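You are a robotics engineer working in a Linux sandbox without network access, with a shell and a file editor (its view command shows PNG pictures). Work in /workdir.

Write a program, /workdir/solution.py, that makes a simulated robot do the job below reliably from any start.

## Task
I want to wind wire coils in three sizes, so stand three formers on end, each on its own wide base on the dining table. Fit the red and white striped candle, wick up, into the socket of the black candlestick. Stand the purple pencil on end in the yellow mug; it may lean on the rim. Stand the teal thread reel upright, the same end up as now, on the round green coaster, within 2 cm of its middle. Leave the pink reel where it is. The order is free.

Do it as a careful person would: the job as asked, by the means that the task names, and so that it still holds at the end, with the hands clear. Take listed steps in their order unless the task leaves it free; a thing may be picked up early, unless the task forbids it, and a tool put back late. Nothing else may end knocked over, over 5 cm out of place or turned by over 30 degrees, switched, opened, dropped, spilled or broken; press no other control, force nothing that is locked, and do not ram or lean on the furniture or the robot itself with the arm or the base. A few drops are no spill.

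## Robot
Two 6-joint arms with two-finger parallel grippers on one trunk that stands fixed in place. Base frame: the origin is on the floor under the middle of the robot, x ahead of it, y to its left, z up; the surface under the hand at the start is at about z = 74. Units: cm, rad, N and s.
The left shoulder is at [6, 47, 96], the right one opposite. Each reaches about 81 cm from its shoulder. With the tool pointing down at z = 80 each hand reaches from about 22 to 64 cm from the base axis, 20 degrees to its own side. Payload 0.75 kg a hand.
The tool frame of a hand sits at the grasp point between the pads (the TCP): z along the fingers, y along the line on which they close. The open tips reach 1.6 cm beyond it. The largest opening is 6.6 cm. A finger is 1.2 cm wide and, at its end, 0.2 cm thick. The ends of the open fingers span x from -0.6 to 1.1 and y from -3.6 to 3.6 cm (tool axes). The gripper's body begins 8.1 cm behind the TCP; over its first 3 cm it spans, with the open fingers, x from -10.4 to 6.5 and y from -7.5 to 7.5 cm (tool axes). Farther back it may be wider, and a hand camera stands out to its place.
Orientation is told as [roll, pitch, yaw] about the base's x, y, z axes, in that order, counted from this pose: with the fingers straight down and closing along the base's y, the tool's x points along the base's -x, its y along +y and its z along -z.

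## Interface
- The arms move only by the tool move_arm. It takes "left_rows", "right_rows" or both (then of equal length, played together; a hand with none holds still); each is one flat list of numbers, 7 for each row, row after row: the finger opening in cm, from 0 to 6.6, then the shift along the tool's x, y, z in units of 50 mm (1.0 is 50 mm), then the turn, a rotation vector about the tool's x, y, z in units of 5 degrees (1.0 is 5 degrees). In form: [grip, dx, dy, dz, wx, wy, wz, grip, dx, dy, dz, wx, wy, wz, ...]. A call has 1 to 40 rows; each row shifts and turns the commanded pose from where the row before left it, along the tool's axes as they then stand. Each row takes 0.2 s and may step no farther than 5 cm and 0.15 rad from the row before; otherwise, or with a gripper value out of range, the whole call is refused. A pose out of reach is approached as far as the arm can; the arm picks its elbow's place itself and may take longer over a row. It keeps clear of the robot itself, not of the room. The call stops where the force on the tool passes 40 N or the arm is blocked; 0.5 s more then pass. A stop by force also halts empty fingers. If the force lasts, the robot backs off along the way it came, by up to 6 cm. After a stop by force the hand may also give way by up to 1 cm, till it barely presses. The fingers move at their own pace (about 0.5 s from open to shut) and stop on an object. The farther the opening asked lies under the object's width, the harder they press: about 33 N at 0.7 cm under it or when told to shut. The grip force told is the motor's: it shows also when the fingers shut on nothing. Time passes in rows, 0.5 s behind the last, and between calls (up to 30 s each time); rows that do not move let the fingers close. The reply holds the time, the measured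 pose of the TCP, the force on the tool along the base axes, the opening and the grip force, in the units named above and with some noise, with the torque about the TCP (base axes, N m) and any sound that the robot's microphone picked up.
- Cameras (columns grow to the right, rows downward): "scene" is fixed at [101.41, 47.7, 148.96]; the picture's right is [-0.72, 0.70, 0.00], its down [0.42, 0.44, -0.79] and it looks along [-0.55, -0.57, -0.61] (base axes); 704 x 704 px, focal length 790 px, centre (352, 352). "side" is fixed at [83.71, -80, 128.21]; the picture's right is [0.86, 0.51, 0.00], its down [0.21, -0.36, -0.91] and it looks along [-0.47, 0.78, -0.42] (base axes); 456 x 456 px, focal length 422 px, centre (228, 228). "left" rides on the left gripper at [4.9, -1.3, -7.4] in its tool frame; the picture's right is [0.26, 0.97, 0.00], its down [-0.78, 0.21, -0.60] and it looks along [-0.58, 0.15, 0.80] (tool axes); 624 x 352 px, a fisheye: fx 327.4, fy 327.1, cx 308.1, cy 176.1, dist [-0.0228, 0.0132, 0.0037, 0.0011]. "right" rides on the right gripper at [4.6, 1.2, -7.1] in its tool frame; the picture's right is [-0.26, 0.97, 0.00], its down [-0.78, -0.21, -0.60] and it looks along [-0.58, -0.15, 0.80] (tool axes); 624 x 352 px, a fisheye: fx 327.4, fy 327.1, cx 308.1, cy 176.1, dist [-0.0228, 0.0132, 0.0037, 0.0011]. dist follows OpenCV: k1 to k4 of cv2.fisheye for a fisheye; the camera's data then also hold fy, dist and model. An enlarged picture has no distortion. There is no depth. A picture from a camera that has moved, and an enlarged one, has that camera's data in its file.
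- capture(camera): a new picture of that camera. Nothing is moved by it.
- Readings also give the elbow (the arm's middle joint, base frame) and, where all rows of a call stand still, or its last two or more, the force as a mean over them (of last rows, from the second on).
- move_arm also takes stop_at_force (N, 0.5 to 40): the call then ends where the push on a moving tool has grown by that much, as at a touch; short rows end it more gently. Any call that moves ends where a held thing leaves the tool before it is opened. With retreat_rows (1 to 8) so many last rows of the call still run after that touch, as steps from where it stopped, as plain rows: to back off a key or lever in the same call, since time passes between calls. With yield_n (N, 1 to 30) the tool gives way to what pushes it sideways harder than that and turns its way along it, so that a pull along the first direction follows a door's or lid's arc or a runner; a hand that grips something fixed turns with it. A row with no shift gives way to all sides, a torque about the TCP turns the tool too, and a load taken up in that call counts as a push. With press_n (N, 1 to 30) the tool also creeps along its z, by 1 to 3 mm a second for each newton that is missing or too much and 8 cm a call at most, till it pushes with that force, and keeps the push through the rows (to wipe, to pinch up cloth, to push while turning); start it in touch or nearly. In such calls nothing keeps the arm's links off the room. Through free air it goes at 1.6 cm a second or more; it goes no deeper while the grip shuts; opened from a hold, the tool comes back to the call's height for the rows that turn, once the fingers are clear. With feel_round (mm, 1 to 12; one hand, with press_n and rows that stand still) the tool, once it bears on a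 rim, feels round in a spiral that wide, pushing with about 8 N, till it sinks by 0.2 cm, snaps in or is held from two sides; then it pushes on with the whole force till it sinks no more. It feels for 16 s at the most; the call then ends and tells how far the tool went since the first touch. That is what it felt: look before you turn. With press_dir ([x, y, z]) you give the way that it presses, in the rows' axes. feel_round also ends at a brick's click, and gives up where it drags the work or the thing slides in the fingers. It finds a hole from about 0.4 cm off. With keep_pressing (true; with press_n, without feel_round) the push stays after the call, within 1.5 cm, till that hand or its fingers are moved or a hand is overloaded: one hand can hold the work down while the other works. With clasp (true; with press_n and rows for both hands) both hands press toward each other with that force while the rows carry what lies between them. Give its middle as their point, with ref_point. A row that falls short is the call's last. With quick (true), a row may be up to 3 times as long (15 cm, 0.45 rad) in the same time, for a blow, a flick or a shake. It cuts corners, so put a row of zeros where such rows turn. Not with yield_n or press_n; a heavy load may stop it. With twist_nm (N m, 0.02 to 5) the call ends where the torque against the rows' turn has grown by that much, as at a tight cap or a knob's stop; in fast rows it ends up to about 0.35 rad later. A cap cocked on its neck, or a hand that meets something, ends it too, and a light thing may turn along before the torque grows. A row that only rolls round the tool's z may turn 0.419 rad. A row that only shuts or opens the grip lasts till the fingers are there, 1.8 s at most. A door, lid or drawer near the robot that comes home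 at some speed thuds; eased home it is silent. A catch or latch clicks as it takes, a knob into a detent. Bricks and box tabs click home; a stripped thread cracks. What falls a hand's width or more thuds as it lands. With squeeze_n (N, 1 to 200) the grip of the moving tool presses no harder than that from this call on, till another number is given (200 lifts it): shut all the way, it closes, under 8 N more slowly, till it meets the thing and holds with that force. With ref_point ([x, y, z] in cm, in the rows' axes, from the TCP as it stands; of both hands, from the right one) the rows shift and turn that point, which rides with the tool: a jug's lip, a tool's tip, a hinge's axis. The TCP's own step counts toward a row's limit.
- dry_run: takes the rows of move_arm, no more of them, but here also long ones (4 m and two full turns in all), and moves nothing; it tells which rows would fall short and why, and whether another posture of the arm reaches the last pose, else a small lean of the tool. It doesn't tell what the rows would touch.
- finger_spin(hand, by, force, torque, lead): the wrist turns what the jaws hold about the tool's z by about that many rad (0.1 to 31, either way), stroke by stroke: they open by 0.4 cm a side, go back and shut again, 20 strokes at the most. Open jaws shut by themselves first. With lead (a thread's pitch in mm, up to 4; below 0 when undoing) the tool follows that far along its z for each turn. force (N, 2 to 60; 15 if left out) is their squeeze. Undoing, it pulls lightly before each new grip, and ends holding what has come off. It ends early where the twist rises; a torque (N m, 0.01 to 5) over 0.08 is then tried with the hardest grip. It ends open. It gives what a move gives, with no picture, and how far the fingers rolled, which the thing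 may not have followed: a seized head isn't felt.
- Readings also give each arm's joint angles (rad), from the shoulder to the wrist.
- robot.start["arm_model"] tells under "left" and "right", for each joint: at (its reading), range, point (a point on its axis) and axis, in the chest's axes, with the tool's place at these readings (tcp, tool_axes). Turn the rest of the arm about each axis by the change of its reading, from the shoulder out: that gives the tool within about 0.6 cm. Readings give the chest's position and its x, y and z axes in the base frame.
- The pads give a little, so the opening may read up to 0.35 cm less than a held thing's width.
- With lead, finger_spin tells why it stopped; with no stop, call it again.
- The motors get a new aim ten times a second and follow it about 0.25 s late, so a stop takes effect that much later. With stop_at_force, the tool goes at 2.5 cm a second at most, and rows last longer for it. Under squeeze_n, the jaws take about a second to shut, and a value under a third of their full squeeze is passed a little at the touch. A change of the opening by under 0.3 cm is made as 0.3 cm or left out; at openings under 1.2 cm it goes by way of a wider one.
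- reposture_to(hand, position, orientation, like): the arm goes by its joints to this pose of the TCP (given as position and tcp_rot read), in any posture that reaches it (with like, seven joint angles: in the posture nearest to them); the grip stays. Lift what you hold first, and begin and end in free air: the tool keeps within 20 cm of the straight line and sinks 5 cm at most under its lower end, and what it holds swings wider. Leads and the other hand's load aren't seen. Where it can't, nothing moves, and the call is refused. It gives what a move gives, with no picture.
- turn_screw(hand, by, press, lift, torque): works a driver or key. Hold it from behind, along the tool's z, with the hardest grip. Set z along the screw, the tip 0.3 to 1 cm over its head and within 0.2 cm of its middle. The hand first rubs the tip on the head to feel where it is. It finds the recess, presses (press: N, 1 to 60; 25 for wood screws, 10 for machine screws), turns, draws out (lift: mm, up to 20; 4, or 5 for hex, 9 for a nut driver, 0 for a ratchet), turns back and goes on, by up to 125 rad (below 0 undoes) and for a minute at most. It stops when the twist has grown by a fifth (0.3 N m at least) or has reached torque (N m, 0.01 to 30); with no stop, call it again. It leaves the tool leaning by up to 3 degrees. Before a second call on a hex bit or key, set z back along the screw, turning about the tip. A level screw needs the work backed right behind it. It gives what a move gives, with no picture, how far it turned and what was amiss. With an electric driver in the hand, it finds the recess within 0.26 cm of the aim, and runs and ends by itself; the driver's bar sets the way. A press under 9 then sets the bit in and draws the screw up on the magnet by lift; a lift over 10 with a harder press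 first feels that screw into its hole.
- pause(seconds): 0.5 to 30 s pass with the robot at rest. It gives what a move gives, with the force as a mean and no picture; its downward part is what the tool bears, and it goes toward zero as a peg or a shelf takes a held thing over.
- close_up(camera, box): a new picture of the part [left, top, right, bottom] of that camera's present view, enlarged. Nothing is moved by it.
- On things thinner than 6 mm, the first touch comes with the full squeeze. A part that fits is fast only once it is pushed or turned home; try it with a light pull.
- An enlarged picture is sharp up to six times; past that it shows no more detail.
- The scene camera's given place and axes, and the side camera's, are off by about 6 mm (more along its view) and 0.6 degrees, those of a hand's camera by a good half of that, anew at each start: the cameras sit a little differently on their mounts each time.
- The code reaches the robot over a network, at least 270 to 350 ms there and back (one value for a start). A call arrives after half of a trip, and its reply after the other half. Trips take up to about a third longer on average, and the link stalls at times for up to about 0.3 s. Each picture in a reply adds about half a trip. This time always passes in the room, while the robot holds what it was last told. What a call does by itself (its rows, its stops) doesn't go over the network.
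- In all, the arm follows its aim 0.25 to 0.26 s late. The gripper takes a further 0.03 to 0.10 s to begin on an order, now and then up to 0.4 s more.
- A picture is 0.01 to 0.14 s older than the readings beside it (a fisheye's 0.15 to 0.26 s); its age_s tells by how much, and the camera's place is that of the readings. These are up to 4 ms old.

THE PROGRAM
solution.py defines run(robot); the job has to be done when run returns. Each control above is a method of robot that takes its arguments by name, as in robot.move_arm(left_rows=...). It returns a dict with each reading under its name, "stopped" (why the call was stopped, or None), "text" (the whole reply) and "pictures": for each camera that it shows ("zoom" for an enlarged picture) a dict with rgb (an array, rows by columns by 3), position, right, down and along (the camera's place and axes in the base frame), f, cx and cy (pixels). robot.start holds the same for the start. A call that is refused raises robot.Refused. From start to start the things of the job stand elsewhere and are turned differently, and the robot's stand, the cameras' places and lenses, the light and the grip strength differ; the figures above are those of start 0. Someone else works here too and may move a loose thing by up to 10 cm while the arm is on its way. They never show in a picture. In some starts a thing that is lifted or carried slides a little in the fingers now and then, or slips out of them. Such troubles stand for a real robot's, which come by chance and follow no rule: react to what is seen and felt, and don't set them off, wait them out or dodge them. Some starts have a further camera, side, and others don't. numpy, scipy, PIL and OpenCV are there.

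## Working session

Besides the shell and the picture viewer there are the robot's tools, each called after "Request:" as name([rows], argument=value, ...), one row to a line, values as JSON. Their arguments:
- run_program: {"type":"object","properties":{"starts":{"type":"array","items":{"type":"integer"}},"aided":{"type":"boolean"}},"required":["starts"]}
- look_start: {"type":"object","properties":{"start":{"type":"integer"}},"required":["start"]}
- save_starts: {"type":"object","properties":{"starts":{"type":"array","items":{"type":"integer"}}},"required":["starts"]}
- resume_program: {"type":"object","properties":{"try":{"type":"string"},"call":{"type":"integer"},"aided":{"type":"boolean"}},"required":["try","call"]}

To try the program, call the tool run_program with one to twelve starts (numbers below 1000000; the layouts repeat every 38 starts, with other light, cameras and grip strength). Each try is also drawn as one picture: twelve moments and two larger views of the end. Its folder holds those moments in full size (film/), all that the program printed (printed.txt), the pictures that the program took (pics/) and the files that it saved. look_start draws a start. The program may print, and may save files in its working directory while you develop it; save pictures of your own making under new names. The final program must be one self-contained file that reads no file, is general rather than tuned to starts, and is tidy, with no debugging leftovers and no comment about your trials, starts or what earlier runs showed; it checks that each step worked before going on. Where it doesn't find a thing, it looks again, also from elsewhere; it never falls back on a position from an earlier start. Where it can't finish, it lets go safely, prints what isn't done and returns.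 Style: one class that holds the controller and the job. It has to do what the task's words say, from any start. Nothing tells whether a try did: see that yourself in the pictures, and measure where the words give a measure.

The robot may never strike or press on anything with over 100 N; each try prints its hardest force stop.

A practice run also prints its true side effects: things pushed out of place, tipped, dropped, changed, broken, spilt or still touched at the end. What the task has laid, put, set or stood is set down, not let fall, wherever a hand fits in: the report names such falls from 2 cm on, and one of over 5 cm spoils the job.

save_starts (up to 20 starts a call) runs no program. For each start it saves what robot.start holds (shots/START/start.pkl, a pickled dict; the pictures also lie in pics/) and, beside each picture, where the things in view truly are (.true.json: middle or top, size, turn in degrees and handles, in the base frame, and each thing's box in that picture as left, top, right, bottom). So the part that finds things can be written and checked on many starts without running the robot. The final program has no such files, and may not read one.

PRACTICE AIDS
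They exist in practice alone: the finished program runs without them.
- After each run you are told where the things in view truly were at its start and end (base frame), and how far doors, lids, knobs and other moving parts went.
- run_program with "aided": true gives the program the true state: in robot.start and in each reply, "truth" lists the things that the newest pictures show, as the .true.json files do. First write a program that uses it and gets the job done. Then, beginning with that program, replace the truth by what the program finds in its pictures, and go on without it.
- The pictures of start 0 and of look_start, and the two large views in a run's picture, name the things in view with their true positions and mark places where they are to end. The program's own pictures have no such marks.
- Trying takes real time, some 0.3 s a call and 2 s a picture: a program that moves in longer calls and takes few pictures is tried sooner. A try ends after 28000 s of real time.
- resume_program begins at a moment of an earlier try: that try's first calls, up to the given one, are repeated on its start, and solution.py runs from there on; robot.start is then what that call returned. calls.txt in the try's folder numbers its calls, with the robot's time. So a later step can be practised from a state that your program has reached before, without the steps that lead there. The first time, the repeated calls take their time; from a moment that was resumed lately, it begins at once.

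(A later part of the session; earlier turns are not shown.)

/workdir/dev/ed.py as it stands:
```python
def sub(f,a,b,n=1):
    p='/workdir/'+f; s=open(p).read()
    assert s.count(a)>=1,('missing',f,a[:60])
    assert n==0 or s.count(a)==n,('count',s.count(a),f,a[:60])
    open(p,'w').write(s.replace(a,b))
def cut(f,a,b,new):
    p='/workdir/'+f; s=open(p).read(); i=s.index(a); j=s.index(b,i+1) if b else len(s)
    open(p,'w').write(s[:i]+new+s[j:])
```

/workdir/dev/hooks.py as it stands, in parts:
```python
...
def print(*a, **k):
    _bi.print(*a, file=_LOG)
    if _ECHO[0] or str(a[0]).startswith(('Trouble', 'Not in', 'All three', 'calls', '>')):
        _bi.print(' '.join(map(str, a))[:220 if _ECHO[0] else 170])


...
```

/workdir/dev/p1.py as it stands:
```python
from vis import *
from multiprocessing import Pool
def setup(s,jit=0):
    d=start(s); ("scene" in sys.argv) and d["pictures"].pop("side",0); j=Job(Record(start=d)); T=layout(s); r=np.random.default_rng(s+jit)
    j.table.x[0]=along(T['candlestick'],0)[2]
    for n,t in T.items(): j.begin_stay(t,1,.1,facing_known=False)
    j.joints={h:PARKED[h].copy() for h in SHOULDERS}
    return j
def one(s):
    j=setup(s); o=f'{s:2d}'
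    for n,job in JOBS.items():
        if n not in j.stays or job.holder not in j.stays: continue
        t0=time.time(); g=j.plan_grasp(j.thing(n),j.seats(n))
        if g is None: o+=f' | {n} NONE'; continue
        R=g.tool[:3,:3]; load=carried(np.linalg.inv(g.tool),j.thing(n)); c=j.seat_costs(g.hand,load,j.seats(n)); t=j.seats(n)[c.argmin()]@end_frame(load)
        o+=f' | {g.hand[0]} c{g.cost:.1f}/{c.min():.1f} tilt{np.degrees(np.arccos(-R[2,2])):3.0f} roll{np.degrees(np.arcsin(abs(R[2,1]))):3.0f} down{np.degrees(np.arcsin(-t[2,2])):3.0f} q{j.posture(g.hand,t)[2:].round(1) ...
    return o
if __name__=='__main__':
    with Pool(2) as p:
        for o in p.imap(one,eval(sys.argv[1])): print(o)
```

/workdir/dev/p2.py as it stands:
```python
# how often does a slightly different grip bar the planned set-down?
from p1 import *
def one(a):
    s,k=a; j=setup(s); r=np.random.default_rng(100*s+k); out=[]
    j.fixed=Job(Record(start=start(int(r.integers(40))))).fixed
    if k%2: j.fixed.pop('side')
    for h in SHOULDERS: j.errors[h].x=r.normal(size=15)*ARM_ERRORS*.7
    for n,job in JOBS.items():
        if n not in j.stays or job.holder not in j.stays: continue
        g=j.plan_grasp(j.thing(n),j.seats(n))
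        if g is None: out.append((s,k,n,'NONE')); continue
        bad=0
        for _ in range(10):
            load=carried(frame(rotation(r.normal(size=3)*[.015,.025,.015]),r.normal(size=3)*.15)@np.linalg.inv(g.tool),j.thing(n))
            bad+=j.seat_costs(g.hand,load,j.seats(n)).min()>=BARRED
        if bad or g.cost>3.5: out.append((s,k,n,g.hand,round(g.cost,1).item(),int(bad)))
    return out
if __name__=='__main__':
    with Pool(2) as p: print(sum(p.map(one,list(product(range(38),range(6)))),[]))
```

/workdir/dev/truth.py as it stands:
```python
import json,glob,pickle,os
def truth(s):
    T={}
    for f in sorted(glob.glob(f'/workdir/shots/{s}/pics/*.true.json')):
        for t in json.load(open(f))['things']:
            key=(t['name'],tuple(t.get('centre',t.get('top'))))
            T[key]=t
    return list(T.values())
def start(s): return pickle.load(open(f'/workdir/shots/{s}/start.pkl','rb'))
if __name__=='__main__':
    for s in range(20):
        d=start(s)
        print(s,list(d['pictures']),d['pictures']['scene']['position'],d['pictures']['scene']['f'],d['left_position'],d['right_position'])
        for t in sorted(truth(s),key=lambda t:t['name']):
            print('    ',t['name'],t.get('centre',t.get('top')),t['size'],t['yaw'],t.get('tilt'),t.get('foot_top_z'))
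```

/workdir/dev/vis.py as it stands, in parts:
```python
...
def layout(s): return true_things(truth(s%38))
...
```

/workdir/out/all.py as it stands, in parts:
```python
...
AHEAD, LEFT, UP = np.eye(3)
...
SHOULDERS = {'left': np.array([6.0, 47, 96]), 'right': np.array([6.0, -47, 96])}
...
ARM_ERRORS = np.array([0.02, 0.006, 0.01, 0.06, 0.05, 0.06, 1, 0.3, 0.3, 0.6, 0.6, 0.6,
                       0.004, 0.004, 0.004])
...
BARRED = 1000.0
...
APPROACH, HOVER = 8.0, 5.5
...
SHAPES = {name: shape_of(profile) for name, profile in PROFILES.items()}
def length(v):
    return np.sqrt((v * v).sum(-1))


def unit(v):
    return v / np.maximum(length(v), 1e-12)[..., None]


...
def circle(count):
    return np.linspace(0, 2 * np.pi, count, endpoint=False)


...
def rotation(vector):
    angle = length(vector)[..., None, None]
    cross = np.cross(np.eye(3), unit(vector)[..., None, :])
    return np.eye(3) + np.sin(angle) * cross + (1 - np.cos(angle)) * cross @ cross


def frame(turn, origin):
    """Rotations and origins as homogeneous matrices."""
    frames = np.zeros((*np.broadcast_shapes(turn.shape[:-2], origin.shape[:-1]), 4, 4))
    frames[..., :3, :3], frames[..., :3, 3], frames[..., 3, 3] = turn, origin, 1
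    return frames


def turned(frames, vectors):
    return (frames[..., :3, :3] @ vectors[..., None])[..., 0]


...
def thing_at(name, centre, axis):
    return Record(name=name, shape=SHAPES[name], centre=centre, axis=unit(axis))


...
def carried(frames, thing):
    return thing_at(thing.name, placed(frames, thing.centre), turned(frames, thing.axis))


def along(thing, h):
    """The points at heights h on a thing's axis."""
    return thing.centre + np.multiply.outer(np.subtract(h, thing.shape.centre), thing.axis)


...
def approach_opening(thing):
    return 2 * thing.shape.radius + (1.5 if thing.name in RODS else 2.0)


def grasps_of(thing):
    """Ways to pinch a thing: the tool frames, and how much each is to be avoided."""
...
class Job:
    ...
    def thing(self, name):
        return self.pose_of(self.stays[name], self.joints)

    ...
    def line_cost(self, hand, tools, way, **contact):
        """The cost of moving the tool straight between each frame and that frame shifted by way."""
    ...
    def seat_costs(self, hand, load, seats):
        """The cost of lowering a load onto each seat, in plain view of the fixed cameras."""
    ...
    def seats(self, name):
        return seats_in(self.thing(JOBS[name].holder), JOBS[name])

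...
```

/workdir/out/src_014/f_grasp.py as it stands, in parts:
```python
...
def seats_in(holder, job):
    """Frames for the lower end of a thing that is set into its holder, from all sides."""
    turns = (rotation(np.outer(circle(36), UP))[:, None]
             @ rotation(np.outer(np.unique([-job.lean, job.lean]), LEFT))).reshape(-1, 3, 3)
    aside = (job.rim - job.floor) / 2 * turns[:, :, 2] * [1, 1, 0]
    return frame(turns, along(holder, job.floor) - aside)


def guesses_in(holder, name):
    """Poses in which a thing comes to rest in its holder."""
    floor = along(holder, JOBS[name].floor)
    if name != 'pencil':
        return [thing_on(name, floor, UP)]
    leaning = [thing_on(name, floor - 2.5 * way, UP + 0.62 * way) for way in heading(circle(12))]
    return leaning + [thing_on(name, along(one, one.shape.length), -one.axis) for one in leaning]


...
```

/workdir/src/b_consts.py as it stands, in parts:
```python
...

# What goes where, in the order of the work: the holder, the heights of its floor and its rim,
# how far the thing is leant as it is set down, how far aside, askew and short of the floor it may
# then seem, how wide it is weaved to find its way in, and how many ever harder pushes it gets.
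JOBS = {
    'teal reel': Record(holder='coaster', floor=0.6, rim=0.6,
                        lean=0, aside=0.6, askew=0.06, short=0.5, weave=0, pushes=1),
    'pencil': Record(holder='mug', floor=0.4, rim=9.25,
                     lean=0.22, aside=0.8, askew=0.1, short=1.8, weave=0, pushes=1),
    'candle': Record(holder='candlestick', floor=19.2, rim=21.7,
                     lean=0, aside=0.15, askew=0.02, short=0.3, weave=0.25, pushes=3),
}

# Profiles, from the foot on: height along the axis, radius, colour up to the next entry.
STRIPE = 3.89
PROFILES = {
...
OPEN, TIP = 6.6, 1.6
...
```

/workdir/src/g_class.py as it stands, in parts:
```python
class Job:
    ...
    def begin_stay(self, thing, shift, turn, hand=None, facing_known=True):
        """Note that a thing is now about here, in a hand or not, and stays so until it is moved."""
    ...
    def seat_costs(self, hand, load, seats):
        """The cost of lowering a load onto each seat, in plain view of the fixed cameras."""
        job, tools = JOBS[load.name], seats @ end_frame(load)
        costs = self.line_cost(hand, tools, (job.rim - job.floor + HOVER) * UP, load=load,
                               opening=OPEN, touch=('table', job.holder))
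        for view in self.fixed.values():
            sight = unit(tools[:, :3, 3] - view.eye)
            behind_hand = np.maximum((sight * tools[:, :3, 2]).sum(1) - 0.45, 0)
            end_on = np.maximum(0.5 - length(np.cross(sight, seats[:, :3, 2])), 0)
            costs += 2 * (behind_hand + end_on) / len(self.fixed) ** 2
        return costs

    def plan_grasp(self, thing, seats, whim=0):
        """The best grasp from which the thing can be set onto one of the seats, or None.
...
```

View /workdir/out/ends016.png

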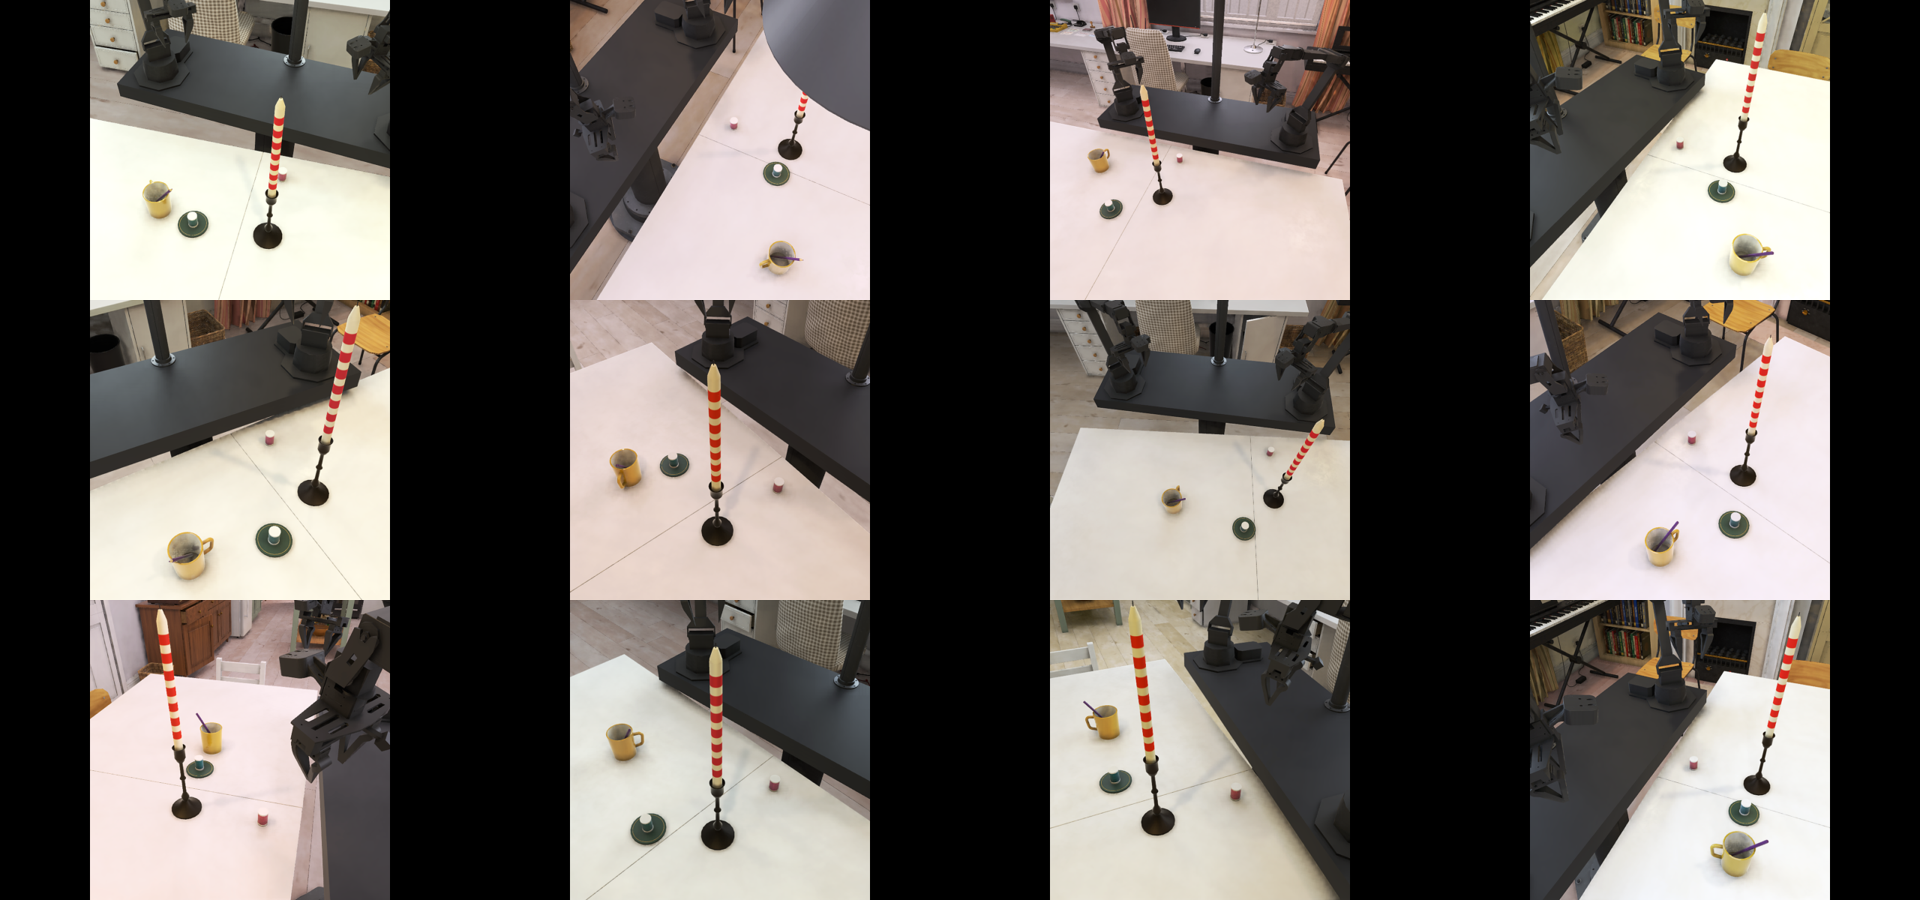

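```bash
cd /workdir/dev && export OMP_NUM_THREADS=1 && cat vis.py | head -60; python p1.py "range(38)" | cut -c1-90
```

```text
import sys, time, pickle, json
sys.path.insert(0,'/workdir/dev')
import glob as _g
_src=''.join(open(_f).read() for _f in sorted(_g.glob('/workdir/src/[a-x]_*.py')))
open('/workdir/out/all.py','w').write(_src)
exec(compile(_src,'/workdir/out/all.py','exec'))
from truth import truth, start
np.set_printoptions(precision=2,suppress=True,linewidth=200)
rng=np.random.default_rng(0)
def true_things(T):
    out={}
    c=[t for t in T if t['name']=='striped candle'][0]; z=c['foot_top_z'][0]
    for t in T:
        n=t['name']; P=np.array(t.get('centre',t.get('top')),float); a=np.radians(t['yaw'])
        if n=='striped candle': ax=heading(a-np.pi/2); P[2]=z+1.05; out['candle']=thing_on('candle',P-18*ax,ax)
        elif n=='coloured pencil': ax=heading(a); P[2]=z+0.35; out['pencil']=thing_on('pencil',P-7.85*ax,ax)
        else:
            P[2]=z
            if n=='left candlestick socket': k='candlestick'
            elif n=='mug' and 'top' in t: k='mug'
            elif n=='coaster': k=n
            elif n=='thread reel': k='pink reel' if t['yaw']==c['yaw'] else 'teal reel'
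            else: continue
            out[k]=thing_on(k,P,UP)
    return out
def layout(s): return true_things(truth(s%38))
def draw(view,scale=1):
    im=cv2.resize(np.clip(view.rgb*220,0,255).astype('u1'),None,fx=scale,fy=scale,interpolation=cv2.INTER_LINEAR)
    for px,ag,fo in getattr(view,'dbg',[]):
        for u,a,f in zip((px+.5)*scale-.5,ag,fo):
            cv2.circle(im,(int(round(u[0])),int(round(u[1]))),1,(0,255,0) if a else (255,128,0) if f else (0,0,255),-1)
    return im
def sheet(ims,path,n=4,size=None):
    if size: ims=[cv2.resize(i,size,interpolation=cv2.INTER_AREA) for i in ims]
    ims=ims+[ims[0]*0]*(-len(ims)%n)
    cv2.imwrite(path,np.vstack([np.hstack(ims[i:i+n]) for i in range(0,len(ims),n)])[:,:,::-1])
 0 | r c0.4/0.0 tilt 34 roll  0 down 56 q[ 0.6 -0.4  0.7  0.7] 0.3s | r c1.1/0.4 tilt  0 r
 1 | r c0.5/0.1 tilt 34 roll  0 down 56 q[ 0.7 -0.   0.6  0. ] 0.3s | r c1.1/0.4 tilt  0 r
 2 | l c1.5/0.8 tilt 46 roll  0 down 44 q[ 0.7  0.8  0.6 -1.2] 0.3s | r c1.0/0.4 tilt  0 r
 3 | r c0.5/0.1 tilt 34 roll  0 down 56 q[ 0.8 -0.2  0.5  0.3] 0.3s | r c1.0/0.1 tilt 11 r
 4 | l c0.4/0.0 tilt 34 roll  0 down 56 q[ 0.8  0.2  0.6 -0.3] 0.3s | r c1.0/0.4 tilt  0 r
 5 | l c0.4/0.2 tilt 23 roll  0 down 67 q[ 0.8  0.   0.7 -0. ] 0.3s | r c1.1/0.2 tilt 11 r
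 6 | r c0.4/0.0 tilt 34 roll  0 down 56 q[ 0.7 -0.4  0.6  0.6] 0.3s | r c2.1/0.3 tilt 11 r
 7 | l c0.3/0.2 tilt 11 roll  0 down 79 q[ 0.8  0.1  1.  -0.6] 0.4s | r c0.9/0.4 tilt  0 r
 8 | r c0.6/0.1 tilt 34 roll  0 down 56 q[ 0.7 -0.5  0.7  1. ] 0.3s | r c0.9/0.4 tilt  0 r
 9 | l c0.8/0.4 tilt 34 roll  0 down 56 q[ 0.7  0.5  0.8 -1. ] 0.3s | r c1.0/0.5 tilt  0 r
10 | r c0.4/0.2 tilt 23 roll  0 down 67 q[ 0.7 -0.2  0.9  0.6] 0.2s | r c1.0/0.4 tilt  0 r
11 | r c0.0/0.0 tilt  0 roll  0 down 90 q[ 1.2  0.   1.  -0.1] 0.1s | r c2.1/0.2 tilt 23 r
12 | r c3.7/3.0 tilt 46 roll  0 down 44 q[ 0.8 -0.9  0.8  1.6] 0.5s | r c1.0/0.4 tilt  0 r
13 | l c0.8/0.1 tilt 46 roll  0 down 44 q[ 0.7  0.9  0.8 -1.5] 0.3s | r c1.2/0.4 tilt 11 r
14 | r c0.5/0.0 tilt 34 roll  0 down 56 q[ 0.6 -0.4  0.7  0.7] 0.2s | r c1.6/0.4 tilt 11 r
15 | l c1.6/1.3 tilt 34 roll  0 down 56 q[ 0.5  0.5  0.8 -0.8] 0.3s | r c1.0/0.5 tilt  0 r
16 | r c1.5/0.0 tilt 23 roll  0 down 67 q[ 0.8  0.1  0.8 -0.2] 0.2s | r c0.9/0.4 tilt  0 r
17 | l c0.4/0.0 tilt 34 roll  0 down 56 q[ 0.8  0.3  0.6 -0.5] 0.2s | r c1.1/0.3 tilt 11 r
18 | r c0.6/0.1 tilt 23 roll  0 down 67 q[ 0.9 -0.1  0.7  0.3] 0.2s | r c1.6/0.3 tilt  6 r
19 | l c0.2/0.1 tilt 11 roll  0 down 79 q[ 0.7  0.1  1.1 -0.3] 0.3s | r c1.0/0.4 tilt  0 r
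20 | r c0.6/0.0 tilt 34 roll  0 down 56 q[ 0.7 -0.5  0.8  1. ] 0.1s | l c0.3/0.2 tilt 11 r
21 | l c0.4/0.1 tilt 23 roll  0 down 67 q[ 0.8  0.3  0.9 -0.8] 0.3s | r c1.1/0.5 tilt  0 r
22 | r c0.3/0.2 tilt 11 roll  0 down 79 q[ 0.6 -0.1  1.1  0.6] 0.2s | r c1.0/0.4 tilt  0 r
23 | r c0.5/0.3 tilt 23 roll  0 down 67 q[ 0.6 -0.1  0.9  0.2] 0.3s | r c0.9/0.4 tilt  0 r
24 | l c0.7/0.2 tilt 34 roll  0 down 56 q[ 0.7  0.5  0.7 -0.9] 0.3s | r c1.1/0.4 tilt  0 r
25 | r c0.6/0.2 tilt 23 roll  0 down 67 q[ 0.7 -0.1  0.9  0.3] 0.2s | r c1.0/0.4 tilt  0 r
26 | r c0.5/0.3 tilt 23 roll  0 down 67 q[ 0.7 -0.2  0.8  0.5] 0.4s | r c1.2/0.4 tilt 11 r
27 | r c0.2/0.2 tilt  0 roll  0 down 90 q[1.1 0.  1.  0.4] 0.3s | r c1.0/0.5 tilt  0 roll 
28 | l c0.4/0.0 tilt 34 roll  0 down 56 q[ 0.8  0.3  0.6 -0.4] 0.3s | r c1.0/0.4 tilt  0 r
29 | l c0.7/0.3 tilt 34 roll  0 down 56 q[ 0.6 -0.   0.7  0.1] 0.2s | r c1.0/0.4 tilt  0 r
30 | l c0.5/0.0 tilt 34 roll  0 down 56 q[ 0.6  0.4  0.7 -0.7] 0.2s | r c1.5/0.1 tilt 13 r
31 | r c0.4/0.1 tilt 23 roll  0 down 67 q[ 0.7  0.1  0.8 -0.3] 0.2s | r c1.1/0.3 tilt 11 r
32 | r c0.5/0.2 tilt 23 roll  0 down 67 q[ 0.6 -0.1  0.9  0.2] 0.2s | r c1.1/0.4 tilt  0 r
33 | r c0.6/0.1 tilt 34 roll  0 down 56 q[ 0.7 -0.5  0.7  0.8] 0.4s | r c0.9/0.4 tilt  0 r
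34 | r c0.2/0.2 tilt 11 roll  0 down 79 q[ 0.7 -0.2  1.1  0.9] 0.3s | r c1.2/0.4 tilt 11 r
35 | l c0.3/0.2 tilt 11 roll  0 down 79 q[ 0.6 -0.   1.1  0. ] 0.2s | r c1.0/0.5 tilt  0 r
36 | r c0.9/0.2 tilt 46 roll  0 down 44 q[ 0.8 -0.9  1.   1.8] 0.4s | r c1.0/0.4 tilt  0 r
37 | l c0.4/0.0 tilt 34 roll  0 down 56 q[ 0.7  0.2  0.6 -0.4] 0.3s | r c1.0/0.4 tilt  0 r
```

```bash
cd /workdir/dev && export OMP_NUM_THREADS=1 && cat > p3.py <<'E'
from p1 import *
for s in eval(sys.argv[1]):
    j=setup(s); n='teal reel'; th=j.thing(n); seats=j.seats(n)
    print('layout',s,{k:j.thing(k).centre.round(0).tolist() for k in j.stays})
    tools,dislike=grasps_of(th)
    contact = dict(opening=approach_opening(th), touch=('table', n))
    for hand in SHOULDERS:
        backwards = -tools[:, :3, 2]; upwards = unit(UP - tools[:, :3, 1] * tools[:, 2:3, 1])
        ways = APPROACH * np.array([unit(upwards + 0.5 * backwards), backwards])
        c=(j.line_cost(hand,tools,ways,**contact)+dislike).min(0)
        rows=[]
        for i in np.where(c<BARRED)[0]:
            load=carried(np.linalg.inv(tools[i]),th); sc=j.seat_costs(hand,load,seats)
            rows.append((round(np.linspace(-1,1,11)[i%11],1),c[i],sc.min(),(sc<BARRED).sum()))
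        print(hand,'dist reel',length((SHOULDERS[hand]-th.centre)[:2]).round(1),'coaster',length((SHOULDERS[hand]-seats[0,:3,3])[:2]).round(1))
        for p in sorted({r[0] for r in rows}):
            r=min((r for r in rows if r[0]==p),key=lambda r:r[1]+r[2]); print('   pitch',p,'pick %.1f seat %.1f open %d'%r[1:])
E
python p3.py "[12,15]"
```

```text
layout 12 {'candle': [43.0, 14.0, 74.0], 'candlestick': [55.0, 14.0, 84.0], 'pencil': [38.0, -14.0, 74.0], 'mug': [58.0, -22.0, 82.0], 'teal reel': [31.0, 3.0, 75.0], 'coaster': [59.0, -9.0, 74.0], 'pink reel': [32.0, 11.0, 75.0]}
left dist reel 50.7 coaster 77.4
   pitch -0.8 pick 1.1 seat 13295.1 open 0
   pitch -0.6 pick 0.4 seat 8427.5 open 0
   pitch -0.4 pick 0.2 seat 5868.8 open 0
   pitch -0.2 pick 0.0 seat 4578.1 open 0
   pitch 0.0 pick 0.0 seat 4226.3 open 0
   pitch 0.2 pick 0.1 seat 4580.7 open 0
   pitch 0.4 pick 0.7 seat 5863.1 open 0
   pitch 0.6 pick 1.9 seat 8410.1 open 0
   pitch 0.8 pick 2.8 seat 13264.0 open 0
right dist reel 55.5 coaster 65.1
   pitch -1.0 pick 2.5 seat 2.5 open 1
   pitch -0.8 pick 0.5 seat 3.0 open 2
   pitch -0.6 pick 0.3 seat 1003.6 open 0
   pitch -0.4 pick 0.1 seat 1005.9 open 0
   pitch -0.2 pick 0.0 seat 4484.1 open 0
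   pitch 0.0 pick 0.0 seat 4084.3 open 0
   pitch 0.2 pick 0.1 seat 4487.7 open 0
   pitch 0.4 pick 0.7 seat 1006.1 open 0
   pitch 0.6 pick 1.5 seat 1003.6 open 0
   pitch 0.8 pick 2.2 seat 3.1 open 1
layout 15 {'candle': [49.0, 18.0, 74.0], 'candlestick': [60.0, 17.0, 84.0], 'pencil': [41.0, -14.0, 73.0], 'mug': [72.0, -24.0, 82.0], 'teal reel': [31.0, -8.0, 75.0], 'coaster': [60.0, 5.0, 73.0], 'pink reel': [37.0, 16.0, 75.0]}
left dist reel 60.9 coaster 68.2
   pitch -1.0 pick 2.5 seat 1005.9 open 0
   pitch -0.8 pick 0.5 seat 1.1 open 3
   pitch -0.6 pick 0.3 seat 1.3 open 2
   pitch -0.4 pick 0.1 seat 1556.9 open 0
   pitch -0.2 pick 0.0 seat 4747.0 open 0
   pitch 0.2 pick 0.2 seat 4748.9 open 0
   pitch 0.4 pick 0.8 seat 1691.8 open 0
   pitch 0.6 pick 1.5 seat 1.4 open 2
   pitch 0.8 pick 2.2 seat 1.5 open 3
right dist reel 46.2 coaster 74.7
   pitch -1.0 pick 2.7 seat 1132.2 open 0
   pitch -0.8 pick 0.6 seat 5421.6 open 0
   pitch -0.6 pick 0.4 seat 8899.0 open 0
   pitch -0.4 pick 0.2 seat 6140.6 open 0
   pitch -0.2 pick 0.0 seat 4776.4 open 0
   pitch 0.0 pick 0.0 seat 4384.7 open 0
   pitch 0.2 pick 0.1 seat 4778.1 open 0
   pitch 0.4 pick 0.7 seat 6133.4 open 0
   pitch 0.6 pick 1.4 seat 8879.3 open 0
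   pitch 0.8 pick 2.1 seat 5450.8 open 0
```

```bash
cd /workdir/dev && export OMP_NUM_THREADS=1 && cat ed.py && cat ../src/c_geometry.py | sed -n 1,70p && cat ../src/a_head.py && grep -n "seats" ../src/*.py hooks.py
```

```text
def sub(f,a,b,n=1):
    p='/workdir/'+f; s=open(p).read()
    assert s.count(a)>=1,('missing',f,a[:60])
    assert n==0 or s.count(a)==n,('count',s.count(a),f,a[:60])
    open(p,'w').write(s.replace(a,b))
def cut(f,a,b,new):
    p='/workdir/'+f; s=open(p).read(); i=s.index(a); j=s.index(b,i+1) if b else len(s)
    open(p,'w').write(s[:i]+new+s[j:])
# ---------------------------------------------------------------------------- geometry

def shape_of(profile):
    """A profile as arrays; its centre is the middle of its coloured part."""
    heights, radii, colours = (np.array(column) for column in zip(*profile))
    coloured = colours[:-1] != ''
    return Record(h=heights, r=radii, colour=max(colours), coloured=coloured,
                  length=heights.max(), radius=radii.max(),
                  centre=(heights[:-1][coloured].min() + heights[1:][coloured].max()) / 2)


SHAPES = {name: shape_of(profile) for name, profile in PROFILES.items()}


def length(v):
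    return np.sqrt((v * v).sum(-1))


def unit(v):
    return v / np.maximum(length(v), 1e-12)[..., None]


def heading(angle):
    return np.stack([np.cos(angle), np.sin(angle), np.zeros_like(angle)], -1)


def circle(count):
    return np.linspace(0, 2 * np.pi, count, endpoint=False)


def plane(x_range, y_range, step, z):
    x, y = np.meshgrid(np.arange(*x_range, step), np.arange(*y_range, step))
    return np.dstack([x, y, np.full(x.shape, z)])


def rotation(vector):
    angle = length(vector)[..., None, None]
    cross = np.cross(np.eye(3), unit(vector)[..., None, :])
    return np.eye(3) + np.sin(angle) * cross + (1 - np.cos(angle)) * cross @ cross


def frame(turn, origin):
    """Rotations and origins as homogeneous matrices."""
    frames = np.zeros((*np.broadcast_shapes(turn.shape[:-2], origin.shape[:-1]), 4, 4))
    frames[..., :3, :3], frames[..., :3, 3], frames[..., 3, 3] = turn, origin, 1
    return frames


def turned(frames, vectors):
    return (frames[..., :3, :3] @ vectors[..., None])[..., 0]


def placed(frames, points):
    return turned(frames, points) + frames[..., :3, 3]


def shifted(frames, shifts):
    return frame(frames[..., :3, :3], frames[..., :3, 3] + shifts)


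def thing_at(name, centre, axis):
    return Record(name=name, shape=SHAPES[name], centre=centre, axis=unit(axis))


def thing_on(name, foot, axis):
    return thing_at(name, foot + SHAPES[name].centre * unit(axis), axis)


def carried(frames, thing):
    return thing_at(thing.name, placed(frames, thing.centre), turned(frames, thing.axis))
"""Stand a candle in its candlestick, a pencil in a mug and a thread reel on a coaster.

Every thing of the job is a solid of revolution, found by fitting its outline to the edges
in a picture. One adjustment over all such sightings gives the things' poses together with
the errors of the cameras and of the arms' joints. Lengths are in cm, angles in rad.
"""
from functools import cache
from itertools import product
from types import SimpleNamespace as Record

import cv2
import numpy as np
from scipy.ndimage import maximum_filter1d, uniform_filter1d
from scipy.spatial.transform import Rotation

AHEAD, LEFT, UP = np.eye(3)

../src/f_grasp.py:37:def seats_in(holder, job):
../src/g_class.py:63:        return name in self.taken_from and length(foot - self.seats(name)[0, :3, 3]) < 4
../src/g_class.py:412:    def seat_costs(self, hand, load, seats):
../src/g_class.py:414:        job, tools = JOBS[load.name], seats @ end_frame(load)
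../src/g_class.py:420:            end_on = np.maximum(0.5 - length(np.cross(sight, seats[:, :3, 2])), 0)
../src/g_class.py:424:    def plan_grasp(self, thing, seats, whim=0):
../src/g_class.py:425:        """The best grasp from which the thing can be set onto one of the seats, or None.
../src/g_class.py:444:                cost += self.seat_costs(hand, load, seats).min()
../src/h_job.py:4:    def seats(self, name):
../src/h_job.py:5:        return seats_in(self.thing(JOBS[name].holder), JOBS[name])
../src/h_job.py:7:    def spare_seats(self, name):
../src/h_job.py:35:        grasp = (self.plan_grasp(thing, self.seats(name), whim)
../src/h_job.py:36:                 or self.plan_grasp(thing, self.spare_seats(name), whim))
../src/h_job.py:77:        hand, job, seats = self.holding(name), JOBS[name], self.seats(name)
../src/h_job.py:79:        hovers = shifted(seats @ end_frame(load), (job.rim - job.floor + HOVER) * UP)
../src/h_job.py:81:        costs = self.seat_costs(hand, load, seats) + 0.1 * length(postures - self.joints[hand])
../src/h_job.py:108:            seat, end = self.seats(name)[index], end_frame(self.load(hand))
../src/h_job.py:155:        tools = np.array([*self.spare_seats(name), self.taken_from[name]]) @ end_frame(load)
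../src/h_job.py:162:                     if self.plan_grasp(carried(tool, load), self.seats(name))), free[0])
```

```bash
cd /workdir/dev && export OMP_NUM_THREADS=1 && python - <<'E'
from ed import *
cut('src/f_grasp.py','def seats_in(','def guesses_in(','''def seats_in(holder, job):
    """Frames for the lower end of a thing that is set into its holder, from all sides."""
    leans, shifts = np.unique([-job.lean, job.lean]), np.unique([-job.play, 0, job.play])
    ways = np.array(list(product(circle(36), leans, shifts, shifts, [(job.floor - job.rim) / 2])))
    turns = rotation(ways[:, :1] * UP) @ rotation(ways[:, 1:2] * LEFT)
    return frame(turns, along(holder, job.floor) + turned(turns, ways[:, 2:]) * [1, 1, 0])


''')
cut('src/b_consts.py','# What goes where','# Profiles','''# What goes where, in the order of the work: the holder, the heights of its floor and its rim,
# how far off the middle the thing may be set and how far it is leant, how far aside, askew and
# short of the floor it may then seem, how wide it is weaved to find its way in, and how many
# ever harder pushes it gets.
JOBS = {
    'teal reel': Record(holder='coaster', floor=0.6, rim=0.6, play=0.7, lean=0,
                        aside=0.6, askew=0.06, short=0.5, weave=0, pushes=1),
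    'pencil': Record(holder='mug', floor=0.4, rim=9.25, play=0, lean=0.22,
                     aside=0.8, askew=0.1, short=1.8, weave=0, pushes=1),
    'candle': Record(holder='candlestick', floor=19.2, rim=21.7, play=0, lean=0,
                     aside=0.15, askew=0.02, short=0.3, weave=0.25, pushes=3),
}

''')
sub('src/g_class.py','''                               opening=OPEN, touch=('table', job.holder))
        for view''','''                               opening=OPEN, touch=('table', job.holder))
        costs += 2 * np.minimum(length(seats[:, :2, 3] - self.thing(job.holder).centre[:2]), 1)
        for view''')
E
python p3.py "[12,15]"; python p1.py "[0,2,12,15,16]"; time python p2.py
```

```text
layout 12 {'candle': [43.0, 14.0, 74.0], 'candlestick': [55.0, 14.0, 84.0], 'pencil': [38.0, -14.0, 74.0], 'mug': [58.0, -22.0, 82.0], 'teal reel': [31.0, 3.0, 75.0], 'coaster': [59.0, -9.0, 74.0], 'pink reel': [32.0, 11.0, 75.0]}
left dist reel 50.7 coaster 77.4
   pitch -0.8 pick 1.1 seat 13186.4 open 0
   pitch -0.6 pick 0.4 seat 8389.4 open 0
   pitch -0.4 pick 0.2 seat 5861.9 open 0
   pitch -0.2 pick 0.0 seat 4575.0 open 0
   pitch 0.0 pick 0.0 seat 4218.3 open 0
   pitch 0.2 pick 0.1 seat 4576.6 open 0
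   pitch 0.4 pick 0.7 seat 5857.6 open 0
   pitch 0.6 pick 1.9 seat 8377.5 open 0
   pitch 0.8 pick 2.8 seat 13169.1 open 0
right dist reel 55.5 coaster 64.1
   pitch -1.0 pick 2.5 seat 2.5 open 10
   pitch -0.8 pick 0.5 seat 3.0 open 10
   pitch -0.6 pick 0.3 seat 3.8 open 6
   pitch -0.4 pick 0.1 seat 5.7 open 1
   pitch -0.2 pick 0.0 seat 1448.7 open 0
   pitch 0.0 pick 0.0 seat 4072.8 open 0
   pitch 0.2 pick 0.1 seat 1452.4 open 0
   pitch 0.4 pick 0.7 seat 5.9 open 1
   pitch 0.6 pick 1.5 seat 3.9 open 6
   pitch 0.8 pick 2.2 seat 3.1 open 6
layout 15 {'candle': [49.0, 18.0, 74.0], 'candlestick': [60.0, 17.0, 84.0], 'pencil': [41.0, -14.0, 73.0], 'mug': [72.0, -24.0, 82.0], 'teal reel': [31.0, -8.0, 75.0], 'coaster': [60.0, 5.0, 73.0], 'pink reel': [37.0, 16.0, 75.0]}
left dist reel 60.9 coaster 68.1
   pitch -1.0 pick 2.5 seat 1005.9 open 0
   pitch -0.8 pick 0.5 seat 1.1 open 30
   pitch -0.6 pick 0.3 seat 1.3 open 20
   pitch -0.4 pick 0.1 seat 1025.0 open 0
   pitch -0.2 pick 0.0 seat 4744.9 open 0
   pitch 0.2 pick 0.2 seat 4746.3 open 0
   pitch 0.4 pick 0.8 seat 1036.9 open 0
   pitch 0.6 pick 1.5 seat 1.4 open 20
   pitch 0.8 pick 2.2 seat 1.5 open 27
right dist reel 46.2 coaster 73.7
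   pitch -1.0 pick 2.7 seat 1050.8 open 0
   pitch -0.8 pick 0.6 seat 1447.1 open 0
   pitch -0.6 pick 0.4 seat 8852.7 open 0
   pitch -0.4 pick 0.2 seat 6130.2 open 0
   pitch -0.2 pick 0.0 seat 4774.8 open 0
   pitch 0.0 pick 0.0 seat 4378.2 open 0
   pitch 0.2 pick 0.1 seat 4776.2 open 0
   pitch 0.4 pick 0.7 seat 6125.0 open 0
   pitch 0.6 pick 1.4 seat 8839.2 open 0
   pitch 0.8 pick 2.1 seat 1475.9 open 0
 0 | r c0.4/0.0 tilt 34 roll  0 down 56 q[ 0.6 -0.4  0.7  0.7] 0.5s | r c3.0/2.3 tilt  0 roll  0 down 13 q[ 0.9 -1.6  1.2 -1.1] 0.3s | l c0.3/0.2 tilt 11 roll  0 down-11 q[ 0.8 -1.9  1.2  1.9] 0.1s
 2 | l c1.5/0.8 tilt 46 roll  0 down 44 q[ 0.7  0.8  0.6 -1.2] 0.7s | r c2.9/2.4 tilt  0 roll  0 down 13 q[0.8 1.4 1.5 1.1] 0.2s | l c0.3/0.2 tilt 11 roll  0 down-11 q[ 0.9  1.8  1.4 -1.9] 0.1s
12 | r c3.7/3.0 tilt 46 roll  0 down 44 q[ 0.8 -0.9  0.8  1.6] 1.4s | r c2.9/2.3 tilt  0 roll  0 down 13 q[1.1 1.5 1.3 1. ] 0.3s | l c0.3/0.2 tilt 11 roll  0 down-11 q[ 0.9  1.8  1.5 -1.9] 0.1s
15 | l c1.6/1.3 tilt 34 roll  0 down 56 q[ 0.5  0.5  0.8 -0.8] 0.6s | r c2.9/2.4 tilt  0 roll  0 down 13 q[ 0.9 -1.9  0.7 -1. ] 0.2s | l c0.3/0.2 tilt 11 roll  0 down-11 q[ 0.8  1.8  1.4 -1.9] 0.1s
16 | r c1.5/0.0 tilt 23 roll  0 down 67 q[ 0.8  0.1  0.8 -0.2] 0.3s | r c2.8/2.3 tilt  0 roll  0 down 13 q[1.2 1.2 1.6 0.8] 0.3s | l c0.3/0.2 tilt 11 roll  0 down-11 q[ 0.9  1.7  1.7 -1.8] 0.1s
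[(6, 0, 'pencil', 'right', 4.0, 0), (6, 1, 'pencil', 'right', 4.0, 0), (6, 2, 'pencil', 'right', 4.0, 0), (6, 3, 'pencil', 'right', 4.2, 0), (6, 4, 'pencil', 'right', 4.0, 0), (6, 5, 'pencil', 'right', 4.0, 0), (11, 0, 'pencil', 'right', 4.1, 0), (11, 1, 'pencil', 'right', 4.0, 0), (11, 2, 'pencil', 'right', 4.0, 0), (11, 3, 'pencil', 'right', 4.0, 0), (11, 4, 'pencil', 'right', 4.1, 0), (11, 5, 'pencil', 'right', 4.1, 0), (12, 0, 'teal reel', 'right', 3.5, 0), (12, 1, 'teal reel', 'right', 3.7, 0), (12, 2, 'teal reel', 'right', 3.9, 0), (12, 3, 'teal reel', 'right', 3.7, 0), (12, 4, 'teal reel', 'right', 3.6, 0), (12, 5, 'teal reel', 'right', 4.0, 0), (14, 0, 'pencil', 'right', 3.8, 0), (14, 1, 'pencil', 'right', 3.6, 0), (14, 5, 'pencil', 'right', 3.6, 0), (15, 5, 'pencil', 'right', 3.6, 0), (18, 0, 'pencil', 'right', 3.6, 0), (18, 2, 'pencil', 'right', 3.8, 0), (30, 3, 'pencil', 'right', 3.8, 0), (31, 1, 'pencil', 'right', 3.5, 0)]
real	2m54.012s
user	5m9.773s
sys	0m0.938s
```

```bash
cd /workdir/dev && export OMP_NUM_THREADS=1 && python - <<'E'
from ed import *
sub('src/g_class.py','''        costs += 2 * np.minimum(length(seats[:, :2, 3] - self.thing(job.holder).centre[:2]), 1)
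''','''        off_middle = length(seats[:, :2, 3] - self.thing(job.holder).centre[:2])
        costs += 2 * np.minimum(off_middle, 1.5 * job.play)
''')
E
cat > p4.py <<'E'
# plans on jittered layouts
from p1 import *
def one(a):
    s,k=a; j=setup(s); r=np.random.default_rng(1000*s+k); out=[]
    if len(j.stays)<7: return []
    base={n:j.thing(n) for n in j.stays}
    for _ in range(100):
        F=frame(rotation(r.normal()*.04*UP),np.r_[r.normal(size=2)*1.5,0])
        T={}
        for n,t in base.items():
            t=carried(F,t); T[n]=thing_at(n,t.centre+np.r_[r.uniform(-2,2,2),0],rotation(r.normal()*.1*UP)@t.axis)
        ok=True
        for a_,b_ in product(T,T):
            if a_<b_:
                pa=along(T[a_],np.linspace(0,T[a_].shape.length,20))[:,:2]; pb=along(T[b_],np.linspace(0,T[b_].shape.length,20))[:,:2]
                if length(pa[:,None]-pb).min()-T[a_].shape.radius-T[b_].shape.radius<2: ok=False
        if ok: break
    else: return []
    for n,t in T.items(): j.begin_stay(t,1,.1,facing_known=False)
    for h in SHOULDERS: j.errors[h].x=r.normal(size=15)*ARM_ERRORS*.7
    for n,job in JOBS.items():
        g=j.plan_grasp(j.thing(n),j.seats(n))
        d=[round(length((SHOULDERS[h]-j.thing(job.holder).centre)[:2]).item()) for h in SHOULDERS]
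        if g is None: out.append((s,k,n,'NONE',d))
        elif g.cost>5: out.append((s,k,n,g.hand,round(g.cost,1).item(),d))
        j.begin_stay(guesses_in(j.thing(job.holder),n)[0],1,.1)
    return out+[None]
if __name__=='__main__':
    L=[layout(s) for s in range(38)]
    for n in SHAPES:
        P=np.array([l[n].centre[:2] for l in L if n in l]); print(n,P.min(0),P.max(0))
    print(sorted(round(min(length((SHOULDERS[h]-l['coaster'].centre)[:2]) for h in SHOULDERS).item(),1) for l in L if 'coaster' in l))
    with Pool(2) as p: R=sum(p.map(one,list(product(range(38),range(8)))),[])
    print(R.count(None)); [print(r) for r in R if r]
E
time python p4.py
```

```text
candlestick [ 48.4 -43.9] [62.1 41.3]
mug [ 33.2 -72.9] [73.9  1.9]
coaster [ 47.9 -67. ] [69.4 27.9]
candle [ 37.25 -34.87] [54.64 43.04]
pencil [ 23.18 -67.21] [48.33  8.4 ]
teal reel [ 21.3 -28.7] [39.  19.5]
pink reel [ 25.5 -28. ] [44.8 41.2]
[49.2, 51.2, 59.3, 60.2, 60.5, 60.9, 61.0, 62.0, 62.4, 62.5, 63.2, 63.5, 64.3, 64.3, 64.4, 64.9, 65.1, 65.7, 65.9, 66.1, 66.2, 66.3, 66.5, 66.6, 66.6, 66.7, 67.0, 67.0, 67.1, 67.8, 67.8, 67.9, 68.0, 68.2, 68.3, 68.8, 68.8, 69.6]
264
(6, 3, 'pencil', 'NONE', [87, 61])
(12, 1, 'teal reel', 'right', 5.1, [77, 64])
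(12, 3, 'teal reel', 'NONE', [78, 69])
real	2m16.544s
user	3m50.635s
sys	0m1.239s
```

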